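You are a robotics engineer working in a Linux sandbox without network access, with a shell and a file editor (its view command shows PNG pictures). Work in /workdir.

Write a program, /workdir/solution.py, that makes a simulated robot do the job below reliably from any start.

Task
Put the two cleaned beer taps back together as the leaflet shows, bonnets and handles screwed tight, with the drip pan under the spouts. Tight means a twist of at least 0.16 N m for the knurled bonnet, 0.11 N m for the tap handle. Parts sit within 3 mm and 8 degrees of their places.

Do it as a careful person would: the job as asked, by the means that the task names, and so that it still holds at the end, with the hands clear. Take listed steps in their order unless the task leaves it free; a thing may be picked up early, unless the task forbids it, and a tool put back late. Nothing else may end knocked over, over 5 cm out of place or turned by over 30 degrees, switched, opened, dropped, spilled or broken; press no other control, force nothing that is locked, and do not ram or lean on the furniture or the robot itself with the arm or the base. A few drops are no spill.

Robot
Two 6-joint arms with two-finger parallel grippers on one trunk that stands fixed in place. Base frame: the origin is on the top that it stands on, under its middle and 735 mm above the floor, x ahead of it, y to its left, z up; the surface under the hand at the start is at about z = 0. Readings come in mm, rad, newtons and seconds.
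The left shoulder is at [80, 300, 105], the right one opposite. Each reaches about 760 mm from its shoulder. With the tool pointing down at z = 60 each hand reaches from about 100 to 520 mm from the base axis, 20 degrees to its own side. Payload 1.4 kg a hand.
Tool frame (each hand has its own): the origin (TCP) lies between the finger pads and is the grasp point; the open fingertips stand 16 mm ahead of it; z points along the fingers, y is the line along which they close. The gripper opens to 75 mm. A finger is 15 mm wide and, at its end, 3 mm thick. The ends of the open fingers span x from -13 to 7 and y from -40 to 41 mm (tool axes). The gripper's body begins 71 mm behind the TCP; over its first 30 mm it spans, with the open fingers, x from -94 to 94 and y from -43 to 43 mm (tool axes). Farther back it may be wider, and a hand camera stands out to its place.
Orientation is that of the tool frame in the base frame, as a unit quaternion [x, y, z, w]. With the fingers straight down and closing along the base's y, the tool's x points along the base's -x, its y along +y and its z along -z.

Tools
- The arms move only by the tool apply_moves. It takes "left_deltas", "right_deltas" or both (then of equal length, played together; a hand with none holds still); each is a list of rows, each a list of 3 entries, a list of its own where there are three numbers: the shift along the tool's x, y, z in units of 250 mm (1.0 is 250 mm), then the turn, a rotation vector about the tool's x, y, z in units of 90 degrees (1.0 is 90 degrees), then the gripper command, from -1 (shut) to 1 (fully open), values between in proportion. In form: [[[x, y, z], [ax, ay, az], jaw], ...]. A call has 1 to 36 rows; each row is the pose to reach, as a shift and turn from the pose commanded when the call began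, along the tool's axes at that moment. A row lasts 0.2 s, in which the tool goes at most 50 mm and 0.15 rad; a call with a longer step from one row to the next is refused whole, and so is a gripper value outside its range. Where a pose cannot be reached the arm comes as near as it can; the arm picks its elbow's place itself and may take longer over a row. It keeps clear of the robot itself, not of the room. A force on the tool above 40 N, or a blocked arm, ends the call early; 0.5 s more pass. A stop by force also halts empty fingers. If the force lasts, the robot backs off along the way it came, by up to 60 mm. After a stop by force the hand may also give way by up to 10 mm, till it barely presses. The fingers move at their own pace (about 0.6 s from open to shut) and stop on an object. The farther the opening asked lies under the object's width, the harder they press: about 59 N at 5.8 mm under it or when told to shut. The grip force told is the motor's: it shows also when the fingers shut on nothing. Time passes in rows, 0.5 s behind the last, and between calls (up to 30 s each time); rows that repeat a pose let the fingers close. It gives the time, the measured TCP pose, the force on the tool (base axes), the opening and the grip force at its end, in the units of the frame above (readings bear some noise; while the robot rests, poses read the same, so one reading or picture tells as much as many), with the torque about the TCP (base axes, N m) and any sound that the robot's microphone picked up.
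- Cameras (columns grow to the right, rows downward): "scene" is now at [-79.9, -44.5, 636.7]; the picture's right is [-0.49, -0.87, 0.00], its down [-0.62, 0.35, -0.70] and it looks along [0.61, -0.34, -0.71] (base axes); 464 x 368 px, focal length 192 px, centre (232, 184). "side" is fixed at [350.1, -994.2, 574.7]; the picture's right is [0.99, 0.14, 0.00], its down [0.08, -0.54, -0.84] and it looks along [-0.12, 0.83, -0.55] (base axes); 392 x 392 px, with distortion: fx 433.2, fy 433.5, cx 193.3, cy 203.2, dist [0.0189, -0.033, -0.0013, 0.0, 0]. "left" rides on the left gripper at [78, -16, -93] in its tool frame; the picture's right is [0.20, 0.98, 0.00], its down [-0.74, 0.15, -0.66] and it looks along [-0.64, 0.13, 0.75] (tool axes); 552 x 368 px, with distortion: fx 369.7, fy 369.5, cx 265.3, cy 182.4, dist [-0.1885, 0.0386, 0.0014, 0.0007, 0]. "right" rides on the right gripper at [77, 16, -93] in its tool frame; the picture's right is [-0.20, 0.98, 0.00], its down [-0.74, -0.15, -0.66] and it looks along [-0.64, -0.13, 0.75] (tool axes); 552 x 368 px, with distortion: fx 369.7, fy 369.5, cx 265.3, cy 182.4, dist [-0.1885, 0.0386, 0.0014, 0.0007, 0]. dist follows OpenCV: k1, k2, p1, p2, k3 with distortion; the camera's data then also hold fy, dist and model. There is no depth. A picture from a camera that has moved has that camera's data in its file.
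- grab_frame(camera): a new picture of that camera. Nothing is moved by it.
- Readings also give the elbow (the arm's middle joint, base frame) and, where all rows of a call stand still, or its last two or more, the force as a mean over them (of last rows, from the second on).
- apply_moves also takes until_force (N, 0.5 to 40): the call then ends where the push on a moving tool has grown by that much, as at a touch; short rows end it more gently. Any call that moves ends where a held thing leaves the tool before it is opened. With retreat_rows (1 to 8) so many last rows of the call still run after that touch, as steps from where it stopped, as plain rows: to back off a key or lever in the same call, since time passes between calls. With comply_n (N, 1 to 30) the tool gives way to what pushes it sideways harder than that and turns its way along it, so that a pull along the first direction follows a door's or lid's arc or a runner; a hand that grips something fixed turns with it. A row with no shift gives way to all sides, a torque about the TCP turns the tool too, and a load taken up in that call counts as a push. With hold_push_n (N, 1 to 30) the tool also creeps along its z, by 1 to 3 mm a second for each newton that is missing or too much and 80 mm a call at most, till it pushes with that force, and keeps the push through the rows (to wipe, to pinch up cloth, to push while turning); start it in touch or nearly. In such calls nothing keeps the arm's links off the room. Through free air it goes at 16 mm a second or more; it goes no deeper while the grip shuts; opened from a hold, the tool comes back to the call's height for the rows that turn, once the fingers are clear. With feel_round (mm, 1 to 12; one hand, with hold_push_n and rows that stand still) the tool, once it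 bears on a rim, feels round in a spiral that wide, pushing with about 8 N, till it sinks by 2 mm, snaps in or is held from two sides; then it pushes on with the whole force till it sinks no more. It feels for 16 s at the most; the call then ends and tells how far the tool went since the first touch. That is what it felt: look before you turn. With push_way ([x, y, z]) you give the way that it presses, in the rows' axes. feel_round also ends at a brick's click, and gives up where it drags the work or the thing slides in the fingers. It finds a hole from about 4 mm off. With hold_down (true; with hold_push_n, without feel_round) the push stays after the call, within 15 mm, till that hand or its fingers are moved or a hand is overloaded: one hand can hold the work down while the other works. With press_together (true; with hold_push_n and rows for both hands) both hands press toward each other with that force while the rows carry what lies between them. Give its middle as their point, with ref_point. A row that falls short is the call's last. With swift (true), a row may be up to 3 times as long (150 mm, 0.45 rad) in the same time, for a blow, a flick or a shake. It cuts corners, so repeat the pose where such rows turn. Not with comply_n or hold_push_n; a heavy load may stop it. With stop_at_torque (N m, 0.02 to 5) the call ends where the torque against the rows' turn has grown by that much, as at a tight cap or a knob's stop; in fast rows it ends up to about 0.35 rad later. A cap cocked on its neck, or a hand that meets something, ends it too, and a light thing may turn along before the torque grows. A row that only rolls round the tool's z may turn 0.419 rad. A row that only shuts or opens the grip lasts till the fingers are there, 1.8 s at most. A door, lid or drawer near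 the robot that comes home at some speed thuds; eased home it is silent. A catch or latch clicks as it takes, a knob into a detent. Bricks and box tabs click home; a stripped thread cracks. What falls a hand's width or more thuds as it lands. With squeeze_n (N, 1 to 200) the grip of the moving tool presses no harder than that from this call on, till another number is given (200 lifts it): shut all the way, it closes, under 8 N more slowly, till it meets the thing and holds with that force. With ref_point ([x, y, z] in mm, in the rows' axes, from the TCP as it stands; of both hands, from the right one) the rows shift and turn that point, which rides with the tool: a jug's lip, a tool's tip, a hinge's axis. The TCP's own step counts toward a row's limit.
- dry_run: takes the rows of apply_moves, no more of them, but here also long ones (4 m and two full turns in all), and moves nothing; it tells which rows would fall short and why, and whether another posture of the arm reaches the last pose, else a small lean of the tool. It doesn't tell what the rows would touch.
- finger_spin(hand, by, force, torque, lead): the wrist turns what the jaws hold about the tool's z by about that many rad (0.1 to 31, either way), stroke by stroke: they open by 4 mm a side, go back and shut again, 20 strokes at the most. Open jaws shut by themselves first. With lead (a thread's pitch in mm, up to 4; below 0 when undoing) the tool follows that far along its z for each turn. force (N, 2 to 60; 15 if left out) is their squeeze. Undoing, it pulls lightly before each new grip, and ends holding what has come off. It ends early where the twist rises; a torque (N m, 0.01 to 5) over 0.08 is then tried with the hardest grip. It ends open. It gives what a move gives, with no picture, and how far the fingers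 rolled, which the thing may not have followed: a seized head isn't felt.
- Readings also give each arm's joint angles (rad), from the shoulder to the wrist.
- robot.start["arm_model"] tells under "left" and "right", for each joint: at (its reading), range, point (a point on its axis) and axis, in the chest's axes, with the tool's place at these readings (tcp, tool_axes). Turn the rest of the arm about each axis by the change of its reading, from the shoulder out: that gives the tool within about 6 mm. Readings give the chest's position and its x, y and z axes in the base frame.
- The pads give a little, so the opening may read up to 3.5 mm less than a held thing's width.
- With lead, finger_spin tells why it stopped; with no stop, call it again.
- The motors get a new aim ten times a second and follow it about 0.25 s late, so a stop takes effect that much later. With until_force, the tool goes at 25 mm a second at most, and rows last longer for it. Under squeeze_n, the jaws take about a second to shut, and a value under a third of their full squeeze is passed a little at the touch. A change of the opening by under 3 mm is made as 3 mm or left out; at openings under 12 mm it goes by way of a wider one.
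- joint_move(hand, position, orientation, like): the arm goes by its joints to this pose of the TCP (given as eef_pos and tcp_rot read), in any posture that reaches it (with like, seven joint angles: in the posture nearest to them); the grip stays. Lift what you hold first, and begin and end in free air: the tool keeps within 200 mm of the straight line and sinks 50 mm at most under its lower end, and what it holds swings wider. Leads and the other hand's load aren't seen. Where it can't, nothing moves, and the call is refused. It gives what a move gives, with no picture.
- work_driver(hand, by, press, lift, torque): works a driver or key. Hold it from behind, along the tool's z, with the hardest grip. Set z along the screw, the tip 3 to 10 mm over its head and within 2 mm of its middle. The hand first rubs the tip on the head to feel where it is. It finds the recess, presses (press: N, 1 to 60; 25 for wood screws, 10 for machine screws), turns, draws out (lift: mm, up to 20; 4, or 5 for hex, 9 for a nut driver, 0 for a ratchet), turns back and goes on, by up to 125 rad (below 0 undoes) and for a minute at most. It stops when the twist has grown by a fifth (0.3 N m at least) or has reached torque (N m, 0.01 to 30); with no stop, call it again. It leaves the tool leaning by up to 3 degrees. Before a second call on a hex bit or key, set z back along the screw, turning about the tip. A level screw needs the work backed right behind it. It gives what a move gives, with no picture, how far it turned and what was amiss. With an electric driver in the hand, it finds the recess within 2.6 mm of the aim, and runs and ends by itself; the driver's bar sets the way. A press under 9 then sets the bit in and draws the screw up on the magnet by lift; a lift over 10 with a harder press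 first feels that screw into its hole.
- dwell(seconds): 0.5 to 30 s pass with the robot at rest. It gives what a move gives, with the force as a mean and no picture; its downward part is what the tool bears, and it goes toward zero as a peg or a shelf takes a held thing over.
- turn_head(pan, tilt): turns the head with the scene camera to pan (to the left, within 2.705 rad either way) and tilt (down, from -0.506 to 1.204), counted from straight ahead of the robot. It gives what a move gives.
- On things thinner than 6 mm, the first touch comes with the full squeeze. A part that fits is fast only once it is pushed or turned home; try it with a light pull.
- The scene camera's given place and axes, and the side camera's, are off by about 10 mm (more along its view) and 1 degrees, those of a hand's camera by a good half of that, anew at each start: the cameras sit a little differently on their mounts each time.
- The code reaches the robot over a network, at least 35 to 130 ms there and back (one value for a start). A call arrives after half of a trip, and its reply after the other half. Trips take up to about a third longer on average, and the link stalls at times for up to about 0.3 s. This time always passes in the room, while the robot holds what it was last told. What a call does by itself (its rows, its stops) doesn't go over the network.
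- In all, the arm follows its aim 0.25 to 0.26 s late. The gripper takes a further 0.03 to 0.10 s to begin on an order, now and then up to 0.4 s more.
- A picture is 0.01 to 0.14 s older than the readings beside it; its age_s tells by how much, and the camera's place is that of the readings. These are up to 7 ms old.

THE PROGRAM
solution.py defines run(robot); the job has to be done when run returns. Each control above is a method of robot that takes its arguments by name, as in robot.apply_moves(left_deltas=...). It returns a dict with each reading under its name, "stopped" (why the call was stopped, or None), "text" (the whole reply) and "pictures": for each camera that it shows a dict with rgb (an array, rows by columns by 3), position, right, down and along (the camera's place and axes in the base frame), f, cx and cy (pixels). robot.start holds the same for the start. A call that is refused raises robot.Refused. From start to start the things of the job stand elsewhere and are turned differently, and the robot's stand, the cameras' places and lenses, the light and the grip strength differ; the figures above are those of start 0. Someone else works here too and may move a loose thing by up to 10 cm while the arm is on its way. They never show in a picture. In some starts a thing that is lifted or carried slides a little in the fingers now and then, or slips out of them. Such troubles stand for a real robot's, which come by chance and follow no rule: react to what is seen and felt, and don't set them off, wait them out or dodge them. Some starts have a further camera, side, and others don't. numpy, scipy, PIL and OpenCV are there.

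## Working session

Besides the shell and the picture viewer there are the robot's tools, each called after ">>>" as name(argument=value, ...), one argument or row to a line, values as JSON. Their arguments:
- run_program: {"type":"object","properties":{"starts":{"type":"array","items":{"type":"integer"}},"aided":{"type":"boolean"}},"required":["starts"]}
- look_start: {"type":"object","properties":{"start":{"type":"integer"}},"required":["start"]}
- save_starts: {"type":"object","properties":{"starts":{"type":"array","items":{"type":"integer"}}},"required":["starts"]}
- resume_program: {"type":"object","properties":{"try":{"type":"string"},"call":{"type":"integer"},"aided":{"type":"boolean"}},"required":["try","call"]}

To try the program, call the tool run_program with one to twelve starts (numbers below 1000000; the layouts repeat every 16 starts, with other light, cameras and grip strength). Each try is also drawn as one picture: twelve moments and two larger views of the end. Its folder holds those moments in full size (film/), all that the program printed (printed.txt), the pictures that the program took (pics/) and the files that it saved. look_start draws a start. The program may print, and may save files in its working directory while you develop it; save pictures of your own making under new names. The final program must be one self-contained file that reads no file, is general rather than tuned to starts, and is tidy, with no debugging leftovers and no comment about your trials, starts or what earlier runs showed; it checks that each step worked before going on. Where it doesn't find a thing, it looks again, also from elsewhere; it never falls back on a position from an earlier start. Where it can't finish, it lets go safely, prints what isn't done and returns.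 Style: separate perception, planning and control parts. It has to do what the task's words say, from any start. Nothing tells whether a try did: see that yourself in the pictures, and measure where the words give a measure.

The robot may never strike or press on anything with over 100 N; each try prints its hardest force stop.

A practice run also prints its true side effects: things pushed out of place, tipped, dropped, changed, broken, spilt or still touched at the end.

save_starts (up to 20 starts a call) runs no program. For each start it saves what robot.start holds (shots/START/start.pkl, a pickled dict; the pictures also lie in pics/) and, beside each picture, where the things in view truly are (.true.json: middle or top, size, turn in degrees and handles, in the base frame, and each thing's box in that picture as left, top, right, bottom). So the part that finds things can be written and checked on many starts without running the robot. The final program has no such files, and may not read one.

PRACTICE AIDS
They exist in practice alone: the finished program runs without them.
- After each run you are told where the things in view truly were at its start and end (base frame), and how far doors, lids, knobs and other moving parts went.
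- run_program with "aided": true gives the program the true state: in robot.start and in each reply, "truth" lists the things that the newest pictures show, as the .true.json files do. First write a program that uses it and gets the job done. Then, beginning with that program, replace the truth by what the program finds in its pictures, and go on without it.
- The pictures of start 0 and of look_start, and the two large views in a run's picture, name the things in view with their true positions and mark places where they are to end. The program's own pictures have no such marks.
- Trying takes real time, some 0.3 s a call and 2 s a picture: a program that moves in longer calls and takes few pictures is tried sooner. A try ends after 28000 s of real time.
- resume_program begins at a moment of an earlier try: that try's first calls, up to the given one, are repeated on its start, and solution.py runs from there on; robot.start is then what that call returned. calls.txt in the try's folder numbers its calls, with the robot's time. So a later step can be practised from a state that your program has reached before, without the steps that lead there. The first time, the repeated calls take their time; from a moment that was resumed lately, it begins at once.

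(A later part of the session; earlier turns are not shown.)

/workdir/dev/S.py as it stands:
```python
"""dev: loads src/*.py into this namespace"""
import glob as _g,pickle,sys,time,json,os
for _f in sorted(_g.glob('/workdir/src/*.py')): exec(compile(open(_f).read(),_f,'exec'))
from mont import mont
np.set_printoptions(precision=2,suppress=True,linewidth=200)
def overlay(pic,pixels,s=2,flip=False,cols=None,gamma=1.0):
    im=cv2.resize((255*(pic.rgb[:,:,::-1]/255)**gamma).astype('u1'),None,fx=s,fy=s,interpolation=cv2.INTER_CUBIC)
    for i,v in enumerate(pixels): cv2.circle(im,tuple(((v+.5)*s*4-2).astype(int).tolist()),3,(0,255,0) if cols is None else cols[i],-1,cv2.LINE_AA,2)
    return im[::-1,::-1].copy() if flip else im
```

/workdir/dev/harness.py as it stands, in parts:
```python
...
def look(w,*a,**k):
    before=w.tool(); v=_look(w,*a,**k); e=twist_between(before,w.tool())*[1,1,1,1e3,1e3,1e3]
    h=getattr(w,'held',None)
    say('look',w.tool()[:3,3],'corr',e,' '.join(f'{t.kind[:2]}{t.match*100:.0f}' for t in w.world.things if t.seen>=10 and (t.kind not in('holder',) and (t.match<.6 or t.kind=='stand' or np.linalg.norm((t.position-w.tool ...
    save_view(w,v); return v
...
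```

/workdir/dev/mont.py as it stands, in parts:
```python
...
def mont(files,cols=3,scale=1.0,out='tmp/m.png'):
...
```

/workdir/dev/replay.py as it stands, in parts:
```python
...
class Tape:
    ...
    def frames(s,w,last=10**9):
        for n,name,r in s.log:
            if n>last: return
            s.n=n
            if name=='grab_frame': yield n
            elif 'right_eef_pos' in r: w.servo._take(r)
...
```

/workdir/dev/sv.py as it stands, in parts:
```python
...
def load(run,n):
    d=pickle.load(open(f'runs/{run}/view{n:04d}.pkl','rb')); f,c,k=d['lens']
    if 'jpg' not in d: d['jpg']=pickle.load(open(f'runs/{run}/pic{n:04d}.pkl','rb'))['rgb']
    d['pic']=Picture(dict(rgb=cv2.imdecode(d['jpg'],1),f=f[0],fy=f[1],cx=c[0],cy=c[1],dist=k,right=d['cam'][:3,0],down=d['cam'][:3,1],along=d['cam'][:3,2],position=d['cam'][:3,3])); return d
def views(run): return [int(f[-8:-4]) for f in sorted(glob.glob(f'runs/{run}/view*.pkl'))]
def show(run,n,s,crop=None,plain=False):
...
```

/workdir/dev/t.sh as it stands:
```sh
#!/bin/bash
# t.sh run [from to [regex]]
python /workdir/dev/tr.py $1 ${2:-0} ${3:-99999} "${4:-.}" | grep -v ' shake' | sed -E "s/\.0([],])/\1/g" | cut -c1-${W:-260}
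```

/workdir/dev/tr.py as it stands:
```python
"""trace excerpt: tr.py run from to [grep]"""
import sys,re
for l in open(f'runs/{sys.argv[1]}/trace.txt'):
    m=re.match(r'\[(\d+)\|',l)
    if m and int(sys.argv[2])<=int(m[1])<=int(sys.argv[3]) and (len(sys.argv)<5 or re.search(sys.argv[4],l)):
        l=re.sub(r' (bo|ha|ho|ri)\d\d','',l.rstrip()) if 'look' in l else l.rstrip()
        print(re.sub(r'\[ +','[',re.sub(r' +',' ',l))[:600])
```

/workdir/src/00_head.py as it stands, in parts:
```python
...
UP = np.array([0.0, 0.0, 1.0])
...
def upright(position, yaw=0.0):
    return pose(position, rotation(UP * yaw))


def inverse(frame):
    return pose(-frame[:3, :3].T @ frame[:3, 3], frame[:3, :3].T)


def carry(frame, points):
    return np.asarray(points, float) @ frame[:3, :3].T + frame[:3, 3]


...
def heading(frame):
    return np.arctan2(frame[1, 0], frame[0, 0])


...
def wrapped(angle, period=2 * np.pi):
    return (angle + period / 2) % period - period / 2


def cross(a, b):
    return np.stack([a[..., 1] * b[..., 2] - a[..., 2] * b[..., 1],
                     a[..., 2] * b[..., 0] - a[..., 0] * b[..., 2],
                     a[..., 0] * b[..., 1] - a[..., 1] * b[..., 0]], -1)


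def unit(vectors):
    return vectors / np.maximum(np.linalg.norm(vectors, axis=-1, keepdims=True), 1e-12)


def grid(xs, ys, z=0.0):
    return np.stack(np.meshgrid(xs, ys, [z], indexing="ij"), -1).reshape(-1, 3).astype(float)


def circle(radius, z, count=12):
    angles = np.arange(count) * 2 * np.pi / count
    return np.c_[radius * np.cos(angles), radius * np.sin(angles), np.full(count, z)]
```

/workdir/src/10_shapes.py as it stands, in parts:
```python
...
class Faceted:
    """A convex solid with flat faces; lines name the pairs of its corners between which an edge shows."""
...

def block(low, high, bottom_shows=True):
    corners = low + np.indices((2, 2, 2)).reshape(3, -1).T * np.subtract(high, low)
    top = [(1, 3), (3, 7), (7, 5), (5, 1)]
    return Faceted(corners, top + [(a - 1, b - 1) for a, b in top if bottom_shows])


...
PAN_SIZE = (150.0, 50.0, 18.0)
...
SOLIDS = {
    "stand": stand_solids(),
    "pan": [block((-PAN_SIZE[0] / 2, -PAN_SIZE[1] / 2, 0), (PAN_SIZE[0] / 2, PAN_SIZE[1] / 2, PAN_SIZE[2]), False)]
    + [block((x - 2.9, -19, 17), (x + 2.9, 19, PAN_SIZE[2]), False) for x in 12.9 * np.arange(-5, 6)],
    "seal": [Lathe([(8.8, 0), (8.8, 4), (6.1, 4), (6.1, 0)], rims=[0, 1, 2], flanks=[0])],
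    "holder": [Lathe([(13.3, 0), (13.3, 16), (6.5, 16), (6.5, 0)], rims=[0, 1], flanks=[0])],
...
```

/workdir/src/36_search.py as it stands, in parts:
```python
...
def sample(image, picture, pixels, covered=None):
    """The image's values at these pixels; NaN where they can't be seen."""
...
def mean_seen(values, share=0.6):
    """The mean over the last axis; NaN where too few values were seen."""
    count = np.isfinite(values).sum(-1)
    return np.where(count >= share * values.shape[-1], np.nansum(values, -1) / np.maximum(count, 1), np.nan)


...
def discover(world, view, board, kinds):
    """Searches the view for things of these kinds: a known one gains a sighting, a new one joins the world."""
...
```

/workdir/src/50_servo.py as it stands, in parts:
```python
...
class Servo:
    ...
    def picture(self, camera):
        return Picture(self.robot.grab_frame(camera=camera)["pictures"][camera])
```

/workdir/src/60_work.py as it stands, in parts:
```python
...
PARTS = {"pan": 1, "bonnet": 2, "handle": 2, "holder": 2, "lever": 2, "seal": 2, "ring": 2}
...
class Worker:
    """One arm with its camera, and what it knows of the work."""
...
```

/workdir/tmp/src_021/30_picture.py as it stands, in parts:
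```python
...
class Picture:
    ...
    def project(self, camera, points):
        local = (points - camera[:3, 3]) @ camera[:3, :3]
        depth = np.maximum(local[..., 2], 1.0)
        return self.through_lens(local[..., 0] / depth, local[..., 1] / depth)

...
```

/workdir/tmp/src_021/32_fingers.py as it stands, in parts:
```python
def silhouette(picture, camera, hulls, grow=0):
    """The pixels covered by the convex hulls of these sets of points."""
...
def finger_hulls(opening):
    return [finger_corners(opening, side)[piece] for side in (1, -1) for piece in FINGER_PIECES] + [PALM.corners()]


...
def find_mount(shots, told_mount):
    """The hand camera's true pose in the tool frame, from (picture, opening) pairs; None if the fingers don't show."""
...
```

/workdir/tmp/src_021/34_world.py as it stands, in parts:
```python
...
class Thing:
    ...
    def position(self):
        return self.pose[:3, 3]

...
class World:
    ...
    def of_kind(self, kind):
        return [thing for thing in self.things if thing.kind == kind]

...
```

View /workdir/tmp/m.png

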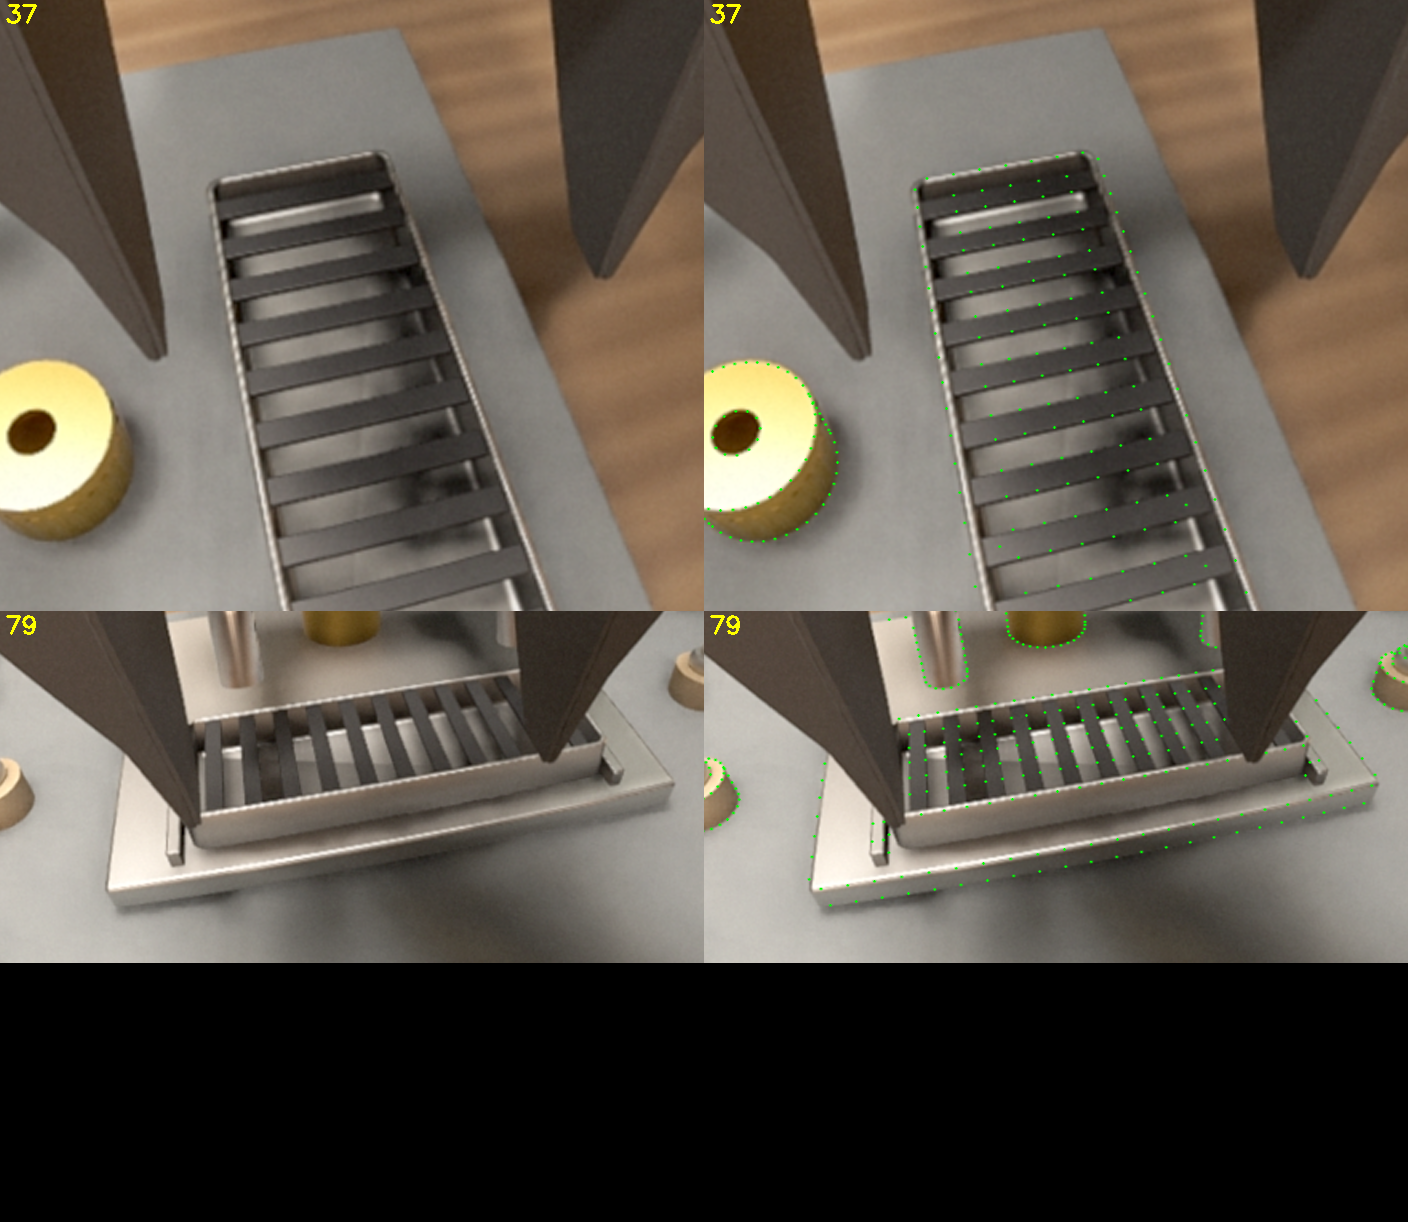

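```bash
cd /workdir && cat > dev/p1.py <<'E'
from sv import *
def bar_scores(pic,cam,frame,cov,shifts):
    light=np.log(pic.sharp.mean(2)+6); xs=np.arange(-110,110.1,.5)
    pts=carry(frame,grid(xs,np.linspace(-15,15,7),17)).reshape(len(xs),7,3)
    prof=mean_seen(sample(light,pic,pic.project(cam,pts),cov),0.4)
    at=lambda x: np.interp(x,xs,prof)
    bars=shifts[:,None]+12.9*np.arange(-5,6)
    stripe=np.clip(np.minimum(at(bars-6.45),at(bars+6.45))-at(bars),-.1,.3)-.1
    return np.nansum(stripe,1),np.isfinite(stripe).sum(1)
sh=np.arange(-20,20.1,.5)
for s in (0,1,2,3,4,6):
    run=f'023_start{s}'; print(s)
    for n in views(run):
        if n>135: break
        d=load(run,n); pans=[p for k,p in d['things'] if k=='pan']
        if d['held'] and d['held'][0]=='pan': pans=[d['cam']@inverse(d['mount'])@d['held'][1]]
        if not pans: continue
        cov=silhouette(d['pic'],d['mount'],finger_hulls(d['opening']),3)
        sc,cnt=bar_scores(d['pic'],d['cam'],pans[0],cov,sh); b=sc.argmax()
        if cnt[b]<5: continue
        o=np.where(np.abs(sh-sh[b])>4,sc,-9); print(f' {n}{"h" if d["held"] else ""}:{sh[b]:+.1f}({sc[b]:.2f},{sc[b]-o.max():.2f},{cnt[b]})',end='')
    print()
E
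PYTHONPATH=$PYTHONPATH:dev python dev/p1.py; W=200 dev/t.sh 023_start0 608 630 | head -30;  python - <<'E'
import pickle
L=pickle.load(open('/workdir/runs/023_start0/log.pkl','rb'))
last=None
for n,name,r in L:
    t=[(x['centre'],x['yaw']) for x in r.get('truth',[]) if 'handle' in x['name'] and x['centre'][1]<-350 and n<630]
    if t and t!=last: print(n,name,r.get('clock'),t); last=t
E
```

```text
0
 27:-2.0(1.49,0.10,11) 29:-15.0(1.70,0.13,11) 31:-2.0(1.74,0.01,11) 33:-2.5(0.28,0.16,5) 35:-15.0(1.18,0.01,8) 37:+2.5(1.57,0.20,8) 39:-8.5(0.15,0.17,8) 41:-0.5(0.03,0.11,9) 45h:-19.5(0.26,0.04,8) 47h:-19.5(0.31,0.24,8) 50h:-7.0(0.86,0.14,8) 54h:-20.0(0.17,0.07,7) 56h:-2.5(0.05,0.05,9) 62:-15.5(1.32,0.19,8) 64:+13.0(1.55,0.18,10) 67:-2.0(0.78,0.09,8) 77:-2.0(0.84,0.00,8) 79:+13.0(0.50,0.00,8) 82:-2.5(1.60,0.00,8) 90:-15.5(0.80,0.20,8) 92:-11.0(1.01,0.04,8)
1
 27:-2.0(1.40,0.10,11) 29:-15.0(1.85,0.05,11) 31:-15.0(1.81,0.04,11) 33:-2.5(0.76,0.24,7) 35:-2.0(1.10,0.04,9) 37:+2.0(1.68,0.19,9) 39:-3.0(0.29,0.05,9) 41:-8.5(0.38,0.17,9) 44h:-8.5(0.72,0.11,9) 46h:-8.0(0.93,0.18,9) 49h:-7.0(0.35,0.18,9) 53h:-8.0(0.24,0.14,9) 55h:-3.0(0.30,0.20,10) 60:+10.0(1.09,0.02,11) 62:+2.0(1.38,0.05,11) 65:-15.5(0.80,0.00,8) 73:-2.5(0.64,0.06,9) 75:-10.5(1.02,0.04,8) 91h:+1.0(0.60,0.20,5) 125h:+14.5(0.89,0.00,11)
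2
 27:-2.0(1.46,0.12,11) 29:-15.0(1.82,0.09,11) 31:-2.5(1.86,0.14,11) 35:-2.5(1.09,0.10,7) 37:-15.5(1.32,0.07,7) 39:+2.0(0.46,0.18,9) 41:-16.0(0.07,0.11,8) 47h:-19.5(0.22,0.10,8) 49h:-19.5(0.21,0.08,8) 52h:-6.0(0.41,0.08,9) 56h:-19.0(0.29,0.15,8) 58h:-2.5(0.08,0.16,9) 63:+10.5(0.96,0.07,11) 65:+2.0(0.94,0.01,11) 68:-3.0(1.14,0.03,8) 77:+11.0(0.50,0.01,9) 79:-10.5(0.65,0.01,8)
3
 27:-8.5(1.34,0.25,11) 29:-8.5(1.82,0.22,11) 31:-8.0(1.64,0.33,11) 35:-8.5(0.99,0.16,9) 37:-3.5(1.26,0.16,7) 39:-14.5(0.40,0.16,8) 41:-9.0(0.00,0.08,8) 46h:-1.5(0.62,0.00,8) 48h:-1.5(0.55,0.01,8) 51h:+4.0(0.39,0.03,9) 54h:+4.0(0.42,0.05,9) 56h:+4.0(0.20,0.05,9) 62:-2.5(1.00,0.00,9) 64:+2.0(1.24,0.04,9) 67:-11.5(1.01,0.13,10) 76:-20.0(1.20,0.20,8) 78:+17.5(1.60,0.20,8) 81:-19.5(1.30,0.02,10) 85:-20.0(1.20,0.00,8) 87:+17.0(1.39,0.11,7) 90:-8.0(1.55,0.03,10) 94:-9.0(1.23,0.03,8) 96:+17.0(1.39,0.09,8) 99:+4.5(1.45,0.00,9) 103:-9.0(1.21,0.21,9) 105:+17.5(1.41,0.19,8) 108:-8.0(1.71,0.10,10) 117:-10.5(0.89,0.02,11) 119:+18.0(1.02,0.20,8)
4
 27:-8.5(1.19,0.15,11) 29:-7.0(2.00,0.13,10) 31:-8.0(1.78,0.30,11) 33:-8.0(0.74,0.29,6) 35:+4.5(0.79,0.02,10) 37:-4.0(1.43,0.18,8) 39:-14.0(0.54,0.08,8) 41:-14.5(0.09,0.18,8) 43h:-14.5(0.60,0.17,8) 45h:-14.5(0.75,0.24,8) 48h:-12.5(0.78,0.21,8) 53h:-13.0(0.43,0.15,8) 55h:-12.0(0.54,0.25,8) 60:+0.5(1.40,0.32,9) 62:+13.5(1.69,0.01,11)
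6
 27:-2.0(1.90,0.04,11) 29:-15.0(2.10,0.01,11) 31:-2.5(2.08,0.17,11) 33:-2.5(0.70,0.22,5) 35:-2.5(1.56,0.16,8) 37:+2.0(1.40,0.10,8) 39:-16.0(0.11,0.05,7) 41:-8.0(0.01,0.19,9) 44h:-8.0(0.54,0.16,8) 46h:-8.5(0.44,0.04,8) 49h:-7.0(0.43,0.21,9) 52h:-19.0(0.18,0.03,8) 54h:-2.5(0.04,0.01,9) 60:+13.5(0.60,0.00,9) 62:+2.5(0.82,0.02,11) 65:-16.0(0.82,0.05,7) 75:+10.5(0.64,0.03,8) 77:-10.5(0.64,0.01,8)
[608|1133] slide err [-0. -0.1 -1.8 -2. 8.5 -1.7] F [-6.9 -1.4 -4.8]
[608|1133] DONE bonnet1 bonnet [-8.2 47.9 123.7] [1.5 -0. 0.2] 0.74 [('bonnet', [370, -218, 142], 106, 0, [132, 152]), ('bonnet', [369, -314, 142], 167, 0, [132, 152])]
[608|1133] CHECKPOINT handle-1 call 608
[610|1138] look [422.9 -467.6 157.2] corr [-0.2 0.3 0. 0.7 0.6 0.3]
[610|1138] TROUBLE the handle is not where it should be <- carry_out put_handle take_for_tap take miss
[611|1140] grip (61.6,) 61.6 0.0
[612|1142] slide err [-1.8 0.7 -0.7 1.8 4.4 1.1] F [-9.3 3.9 -7.1]
[614|1143] look [371.1 -445.2 148.2] corr [0.2 -0.6 0.2 -1.5 -1.5 -0.9] st77
[616|1145] look [420.8 -467.6 152.8] corr [-0.1 0.4 -0.1 0.7 0.8 0.7]
[618|1147] look [419.6 -467. 104.6] corr [0.3 0.4 0.1 0.6 -0.9 0.9]
[619|1153] glide err [0. -0.3 -1.2 -1.3 -1.4 -2.2] F [-2.6 1.8 -1.4]
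[620|1153] look [421.8 -468.7 56.5] corr [0. -0.8 0.2 -1.1 -1. -1.7]
[625|1168] trim 5 [-0.59, -0.06, 0.2]
[626|1170] grip (0, 24) 24.2 22.1
[627|1170] look [422.8 -468.2 55.5] corr [-0. 0. -0.1 -0. 0.2 0. ] held [15.6 -0.3 50.6] [-18.3 0. -54.3] 0.81 123
[628|1171] slide err [-1.6 1.1 -0.4 0.2 0.4 -0.4] F [0. -0.2 -4.2]
[629|1171] look [424.4 -469.1 75.8] corr [-0. 0.2 -0.1 0.3 0.4 0.5] held [15.9 -0.3 50.4] [-18.7 0. -54.2] 0.81 124
1 apply_moves 5.0 [([440.0, -460.0, 53.0], -90.0)]
628 apply_moves 1171.4 [([441.0, -461.0, 73.0], -90.0)]
```

```bash
cd /workdir && PYTHONPATH=$PYTHONPATH:dev python - <<'E'
from sv import *
ims=[show('023_start0',610,.9),show('023_start0',616,.9)]+[show('023_start4',n,1.5,c,True) for n,c in ((29,[100,60,431,281]),(31,[100,100,431,321]))]
mont(ims,2,1)
E
cat dev/mont.py
```

```text
import sys,cv2,numpy as np,glob,os
def mont(files,cols=3,scale=1.0,out='tmp/m.png'):
    ims=[]
    for f in files:
        im=cv2.imread(f) if isinstance(f,str) else f
        im=cv2.resize(im,None,fx=scale,fy=scale,interpolation=cv2.INTER_CUBIC if scale>1 else cv2.INTER_AREA)
        if isinstance(f,str): cv2.putText(im,os.path.basename(f)[:-4],(5,15),0,0.5,(0,255,0),1)
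        ims.append(im)
    H=max(i.shape[0] for i in ims);W=max(i.shape[1] for i in ims)
    ims=[cv2.copyMakeBorder(i,0,H-i.shape[0],0,W-i.shape[1],0) for i in ims]
    while len(ims)%cols: ims.append(np.zeros_like(ims[0]))
    cv2.imwrite(out,np.vstack([np.hstack(ims[i:i+cols]) for i in range(0,len(ims),cols)]))
if __name__=='__main__':
    mont(sys.argv[3:],int(sys.argv[1]),float(sys.argv[2]))
```

View /workdir/tmp/m.png

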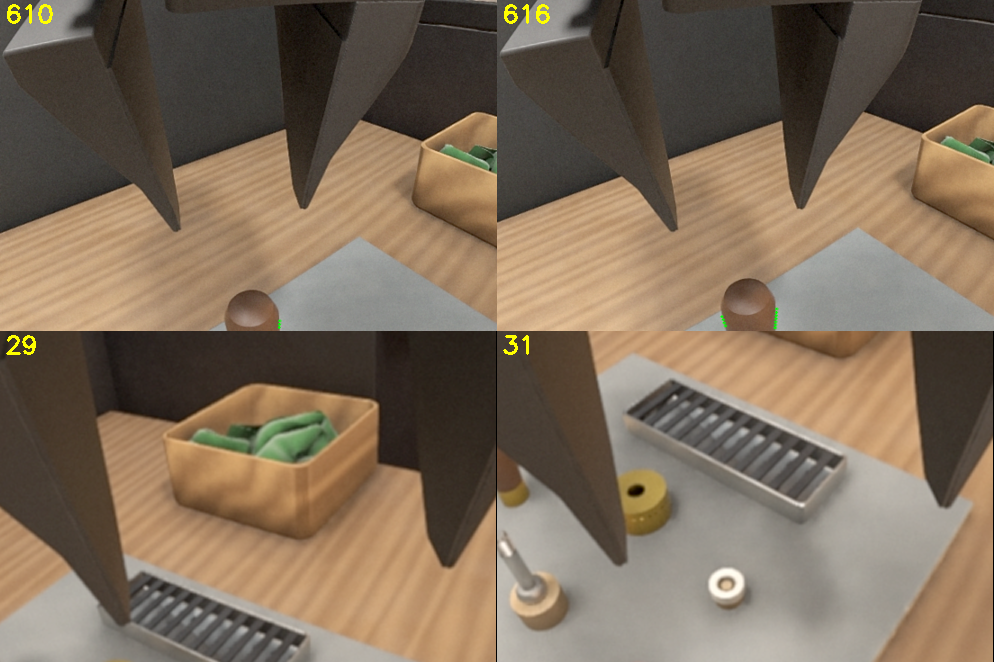

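```bash
cd /workdir && ls -d runs/00[89]* runs/01[0-4]* | tr '\n' ' ' && cat > dev/p2.py <<'E'
from replay import *
import S
mode=sys.argv[1]
box=lambda b: block((-75,-25,0),(75,25,18),b)
if mode=='rim': SOLIDS['pan']=[box(False)]
if mode=='box': SOLIDS['pan']=[box(True)]
if mode=='inner': SOLIDS['pan']=[block((-74,-24,0),(74,24,18),False)]
for run in sys.argv[2:]:
    t=Tape(run); w=Worker(t); shots=[]; k=0; out=[]
    for n in t.frames(w,41):
        if len(shots)<3:
            shots.append((w.servo.picture('right'),w.servo.opening))
            if len(shots)==3: w.arm.mount=find_mount(shots,w.told_mount)
            continue
        v=w.look()
        if 0<k<14: discover(w.world,v,w.board,PARTS)
        k+=1
        P=w.world.of_kind('pan'); B=sorted(w.world.of_kind('bonnet'),key=lambda t:t.position[1])
        if P and len(B)==2 and P[0].seen>10:
            y=unit(B[1].position-B[0].position); d=P[0].position-B[0].position; x=cross(y,UP)
            out.append(f'{n}:{d@x+10:+.1f},{d@y+70:+.1f},{np.degrees(wrapped(heading(P[0].pose)-np.arctan2(x[1],x[0]),np.pi)):+.1f}({P[0].match:.2f})')
    print(run,*out)
E
for m in rim box; do (PYTHONPATH=$PYTHONPATH:dev python dev/p2.py $m 023_start{0,1,2,3,4,6} > tmp/p2_$m.txt 2>&1 &) ; done; sleep 100; tail tmp/p2_*.txt
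```

```text
runs/008_start2 runs/008_start7 runs/009_start0 runs/010_start0 runs/011_start0 runs/012_start0 runs/013_start0 runs/013_start1 runs/014_start0 runs/014_start2 ==> tmp/p2_box.txt <==

==> tmp/p2_rim.txt <==
```

```bash
cd /workdir && sleep 20; ps aux | grep p2.py | head -3; tail tmp/p2_*.txt
```

```text
agent     5169  0.0  0.0   4320  2652 ?        S    01:28   0:00 grep p2.py
==> tmp/p2_box.txt <==
023_start0 25:-2.1,-0.9,-0.8(0.79) 27:-2.1,-0.9,-0.8(0.75) 29:-1.9,-1.0,-0.8(0.73) 31:-1.9,-1.2,-0.8(0.70) 33:-1.8,-1.2,-0.8(0.73) 35:-1.8,-1.2,-0.7(0.81) 37:-1.8,-1.0,-0.7(0.82) 39:-1.8,-0.8,-0.7(0.80) 41:-1.8,-0.9,-0.7(0.81)
023_start1 25:-2.3,-1.2,-0.3(0.82) 27:-2.3,-1.2,-0.4(0.75) 29:-2.3,-1.1,-0.4(0.77) 31:-2.2,-1.3,-0.4(0.71) 33:-2.0,-1.4,-0.3(0.77) 35:-2.0,-1.3,-0.3(0.81) 37:-2.0,-1.0,-0.3(0.84) 39:-1.9,-1.0,-0.2(0.81) 41:-1.9,-1.0,-0.2(0.81)
023_start2 25:-2.2,-1.2,-0.2(0.81) 27:-2.1,-1.3,-0.4(0.69) 29:-2.0,-1.3,-0.4(0.73) 31:-1.9,-1.5,-0.3(0.69) 33:-1.9,-1.5,-0.3(0.71) 35:-1.9,-1.4,-0.2(0.81) 37:-1.9,-1.0,-0.2(0.83) 39:-1.8,-1.0,-0.2(0.80) 41:-1.7,-1.0,-0.2(0.80)
023_start3 25:-1.8,-1.3,-0.7(0.77) 27:-2.1,-1.3,-0.7(0.73) 29:-2.1,-1.3,-0.6(0.69) 31:-1.9,-1.5,-0.6(0.73) 33:-1.8,-1.5,-0.6(0.70) 35:-1.8,-1.5,-0.5(0.81) 37:-1.7,-1.1,-0.4(0.79) 39:-1.7,-1.0,-0.4(0.80) 41:-1.7,-1.0,-0.4(0.79)
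023_start4 25:-2.8,-1.5,-0.5(0.77) 27:-2.9,-1.5,-0.4(0.65) 29:-2.9,-1.4,-0.3(0.64) 31:-2.9,-1.6,-0.3(0.68) 33:-2.8,-1.6,-0.2(0.64) 35:-2.8,-1.6,-0.2(0.77) 37:-2.7,-1.1,-0.1(0.76) 39:-2.6,-1.2,-0.0(0.74) 41:-2.5,-1.2,-0.1(0.78)
023_start6 25:-2.7,-1.2,-0.5(0.82) 27:-2.2,-1.4,-0.4(0.76) 29:-2.1,-1.4,-0.5(0.71) 31:-2.0,-1.5,-0.4(0.73) 33:-2.0,-1.5,-0.3(0.76) 35:-2.0,-1.5,-0.3(0.82) 37:-1.9,-1.1,-0.3(0.83) 39:-1.8,-1.1,-0.3(0.81) 41:-1.8,-1.1,-0.3(0.81)

==> tmp/p2_rim.txt <==
023_start0 25:-1.7,-0.8,-1.8(0.83) 27:-1.5,-1.0,-1.7(0.79) 29:-1.5,-0.9,-1.7(0.76) 31:-1.5,-1.2,-1.7(0.75) 33:-1.6,-1.2,-1.7(0.80) 35:-1.6,-1.2,-1.6(0.84) 37:-1.6,-0.9,-1.5(0.80) 39:-1.5,-0.9,-1.5(0.75) 41:-1.5,-0.9,-1.4(0.79)
023_start1 25:-1.9,-1.1,-1.0(0.83) 27:-1.8,-1.3,-1.4(0.79) 29:-1.8,-1.2,-1.4(0.79) 31:-1.7,-1.4,-1.4(0.76) 33:-1.6,-1.5,-1.4(0.83) 35:-1.6,-1.4,-1.3(0.83) 37:-1.5,-1.1,-1.2(0.79) 39:-1.4,-1.2,-1.1(0.77) 41:-1.4,-1.2,-1.1(0.74)
023_start2 25:-1.7,-0.8,-1.6(0.82) 27:-1.6,-1.2,-1.8(0.74) 29:-1.6,-1.1,-1.8(0.76) 31:-1.6,-1.3,-1.8(0.72) 33:-1.6,-1.3,-1.7(0.80) 35:-1.6,-1.2,-1.7(0.82) 37:-1.5,-0.9,-1.5(0.78) 39:-1.4,-0.9,-1.5(0.74) 41:-1.3,-1.0,-1.5(0.70)
023_start3 25:-1.2,-2.0,-0.8(0.83) 27:-1.5,-2.0,-0.8(0.71) 29:-1.6,-2.0,-0.8(0.70) 31:-1.5,-2.3,-0.7(0.74) 33:-1.5,-2.3,-0.7(0.78) 35:-1.5,-2.3,-0.6(0.84) 37:-1.2,-2.1,-0.6(0.76) 39:-1.1,-2.3,-0.6(0.79) 41:-1.0,-2.3,-0.7(0.79)
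023_start4 25:-2.5,-2.3,-0.5(0.80) 27:-2.1,-2.4,-0.5(0.64) 29:-2.1,-2.5,-0.5(0.66) 31:-2.0,-2.6,-0.5(0.70) 33:-2.0,-2.7,-0.4(0.69) 35:-2.0,-2.7,-0.4(0.84) 37:-1.6,-2.6,-0.4(0.75) 39:-1.6,-2.4,-0.5(0.73) 41:-1.5,-2.4,-0.4(0.80)
023_start6 25:+0.1,-1.4,-1.9(0.82) 27:+0.0,-1.6,-2.0(0.76) 29:-0.1,-1.5,-2.1(0.73) 31:-0.1,-1.6,-2.1(0.74) 33:-0.0,-1.6,-2.1(0.81) 35:-0.1,-1.6,-2.1(0.84) 37:-0.0,-1.3,-1.9(0.81) 39:+0.1,-1.3,-1.9(0.76) 41:+0.1,-1.3,-1.8(0.74)
```

```bash
cd /workdir && cat > dev/p3.py <<'E'
from sv import *
import matplotlib
E
python -c "import matplotlib" ; cat > dev/p3.py <<'E'
from sv import *
# rectified top views of the pan at its true pose, at z=18 and z=0
def truth_pose(run,d,laid):
    if laid is not None:
        st=[p for k,p in d['things'] if k=='stand'][0]; return st@upright((laid[0],laid[1],13),np.pi/2)
    B=sorted([p[:3,3] for k,p in d['things'] if k=='bonnet'],key=lambda p:p[1]); y=unit((B[1]-B[0])*[1,1,0]); x=cross(y,UP)
    return upright(B[0]*[1,1,0]-10*x-70*y,np.arctan2(x[1],x[0]))
ims=[]
for run,n,laid in (('023_start2',25,None),('023_start2',31,None),('023_start2',37,None),('023_start1',39,None),('023_start1',62,(-72,0)),('023_start1',75,(-50,0))):
    d=load(run,n); F=truth_pose(run,d,laid)
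    for z in (18,0):
        xs,ys=np.arange(-85,85,.25),np.arange(-35,35,.25)
        px=d['pic'].project(d['cam'],carry(F,grid(xs,ys,z))).reshape(len(xs),len(ys),2).astype('f4')
        im=cv2.remap(d['pic'].rgb,px,None,cv2.INTER_CUBIC).transpose(1,0,2)[::-1,:,::-1]; im=(255*(np.clip(im,0,255)/255)**.8).astype('u1').copy()
        for x in np.arange(-75,75.1,5):
            for y in (-25,25): cv2.circle(im,(int((x+85)*4),int((35-y)*4)),1,(0,255,0),-1)
        for y in np.arange(-25,25.1,5):
            for x in (-75,75): cv2.circle(im,(int((x+85)*4),int((35-y)*4)),1,(0,255,0),-1)
        ims.append(im)
mont(ims,2,.9)
E
PYTHONPATH=$PYTHONPATH:dev python dev/p3.py
```

```text
Traceback (most recent call last):
  File "<string>", line 1, in <module>
    import matplotlib
ModuleNotFoundError: No module named 'matplotlib'
```

View /workdir/tmp/m.png

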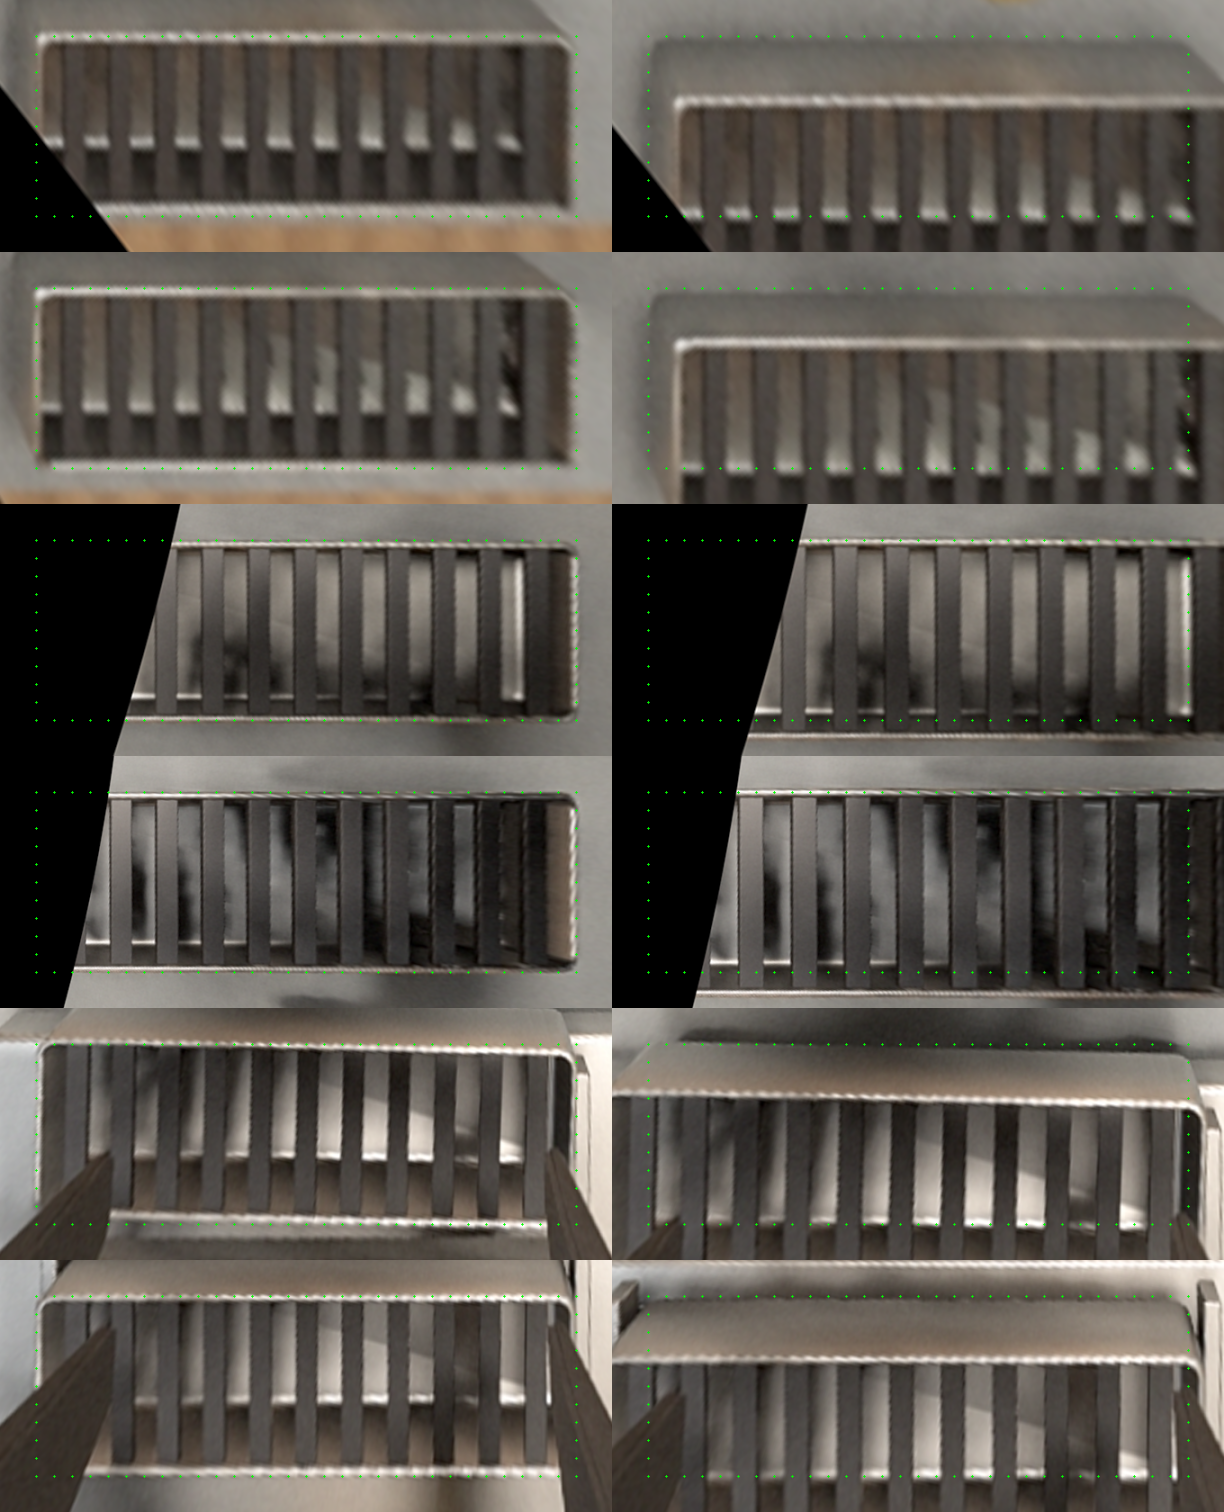

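```bash
cd /workdir && python - <<'E'
import re
p='src/10_shapes.py'; s=open(p).read()
s=s.replace('''def block(low, high, bottom_shows=True):
    corners = low + np.indices((2, 2, 2)).reshape(3, -1).T * np.subtract(high, low)
    top = [(1, 3), (3, 7), (7, 5), (5, 1)]
    return Faceted(corners, top + [(a - 1, b - 1) for a, b in top if bottom_shows])
''','''def block(low, high, inset=0.0):
    """A box whose top may be smaller than its bottom."""
    places = np.indices((2, 2, 2)).reshape(3, -1).T
    corners = low + places * np.subtract(high, low) - inset * places[:, 2:] * (2 * places - 1) * [1, 1, 0]
    top = [(1, 3), (3, 7), (7, 5), (5, 1)]
    return Faceted(corners, top + [(a - 1, b - 1) for a, b in top])
''')
s=s.replace('''    "pan": [block((-PAN_SIZE[0] / 2, -PAN_SIZE[1] / 2, 0), (PAN_SIZE[0] / 2, PAN_SIZE[1] / 2, PAN_SIZE[2]), False)]
    + [block((x - 2.9, -19, 17), (x + 2.9, 19, PAN_SIZE[2]), False) for x in 12.9 * np.arange(-5, 6)],
''','''    "pan": [block((-74.6, -24.6, 0.6), (74.6, 24.6, PAN_SIZE[2]), 1.2)],
''')
open(p,'w').write(s)
E
sed -i 's/^box=.*$//; s/^if mode.*$//' dev/p2.py
(PYTHONPATH=$PYTHONPATH:dev python dev/p2.py x 023_start{0,1,2} > tmp/p2_a.txt 2>&1 &) ; PYTHONPATH=$PYTHONPATH:dev python dev/p2.py x 023_start{3,4,6}; sleep 5; cat tmp/p2_a.txt
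```

```text
023_start3 25:-0.1,+0.1,-0.3(0.76) 27:-0.3,-0.1,-0.3(0.76) 29:-0.3,-0.2,-0.3(0.80) 31:-0.4,-0.5,-0.2(0.82) 33:-0.4,-0.4,-0.2(0.78) 35:-0.4,-0.4,-0.2(0.82) 37:-0.4,-0.3,-0.1(0.85) 39:-0.4,-0.2,-0.2(0.82) 41:-0.5,-0.1,-0.2(0.80)
023_start4 25:-0.3,-0.0,-0.3(0.76) 27:-0.2,-0.3,-0.4(0.77) 29:-0.3,-0.4,-0.3(0.78) 31:-0.4,-0.6,-0.3(0.78) 33:-0.4,-0.6,-0.2(0.77) 35:-0.4,-0.6,-0.2(0.78) 37:-0.4,-0.4,-0.2(0.82) 39:-0.5,-0.2,-0.2(0.74) 41:-0.6,-0.2,-0.2(0.76)
023_start6 25:-0.4,-0.0,-0.3(0.80) 27:-0.5,-0.3,-0.3(0.79) 29:-0.4,-0.3,-0.4(0.79) 31:-0.4,-0.5,-0.3(0.79) 33:-0.4,-0.5,-0.2(0.78) 35:-0.4,-0.4,-0.2(0.84) 37:-0.4,-0.3,-0.2(0.85) 39:-0.4,-0.1,-0.3(0.82) 41:-0.4,-0.1,-0.3(0.80)
023_start0 25:-0.1,+0.2,-0.3(0.79) 27:-0.3,-0.1,-0.3(0.80) 29:-0.4,-0.1,-0.3(0.80) 31:-0.5,-0.4,-0.2(0.80) 33:-0.5,-0.4,-0.2(0.83) 35:-0.5,-0.4,-0.2(0.83) 37:-0.5,-0.2,-0.2(0.85) 39:-0.5,-0.1,-0.3(0.83) 41:-0.5,-0.1,-0.3(0.82)
023_start1 25:+0.0,+0.1,-0.1(0.78) 27:-0.1,-0.0,-0.2(0.80) 29:-0.2,-0.1,-0.2(0.79) 31:-0.3,-0.3,-0.1(0.82) 33:-0.3,-0.3,-0.1(0.81) 35:-0.3,-0.3,-0.1(0.84) 37:-0.3,-0.1,-0.0(0.85) 39:-0.4,-0.1,-0.1(0.82) 41:-0.3,-0.2,-0.1(0.80)
023_start2 25:-0.1,+0.1,-0.1(0.79) 27:-0.2,-0.1,-0.1(0.78) 29:-0.2,-0.2,-0.1(0.78) 31:-0.2,-0.4,-0.1(0.80) 33:-0.3,-0.4,-0.1(0.78) 35:-0.2,-0.3,-0.1(0.82) 37:-0.2,-0.3,-0.1(0.84) 39:-0.2,-0.3,-0.2(0.79) 41:-0.3,-0.3,-0.2(0.81)
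```

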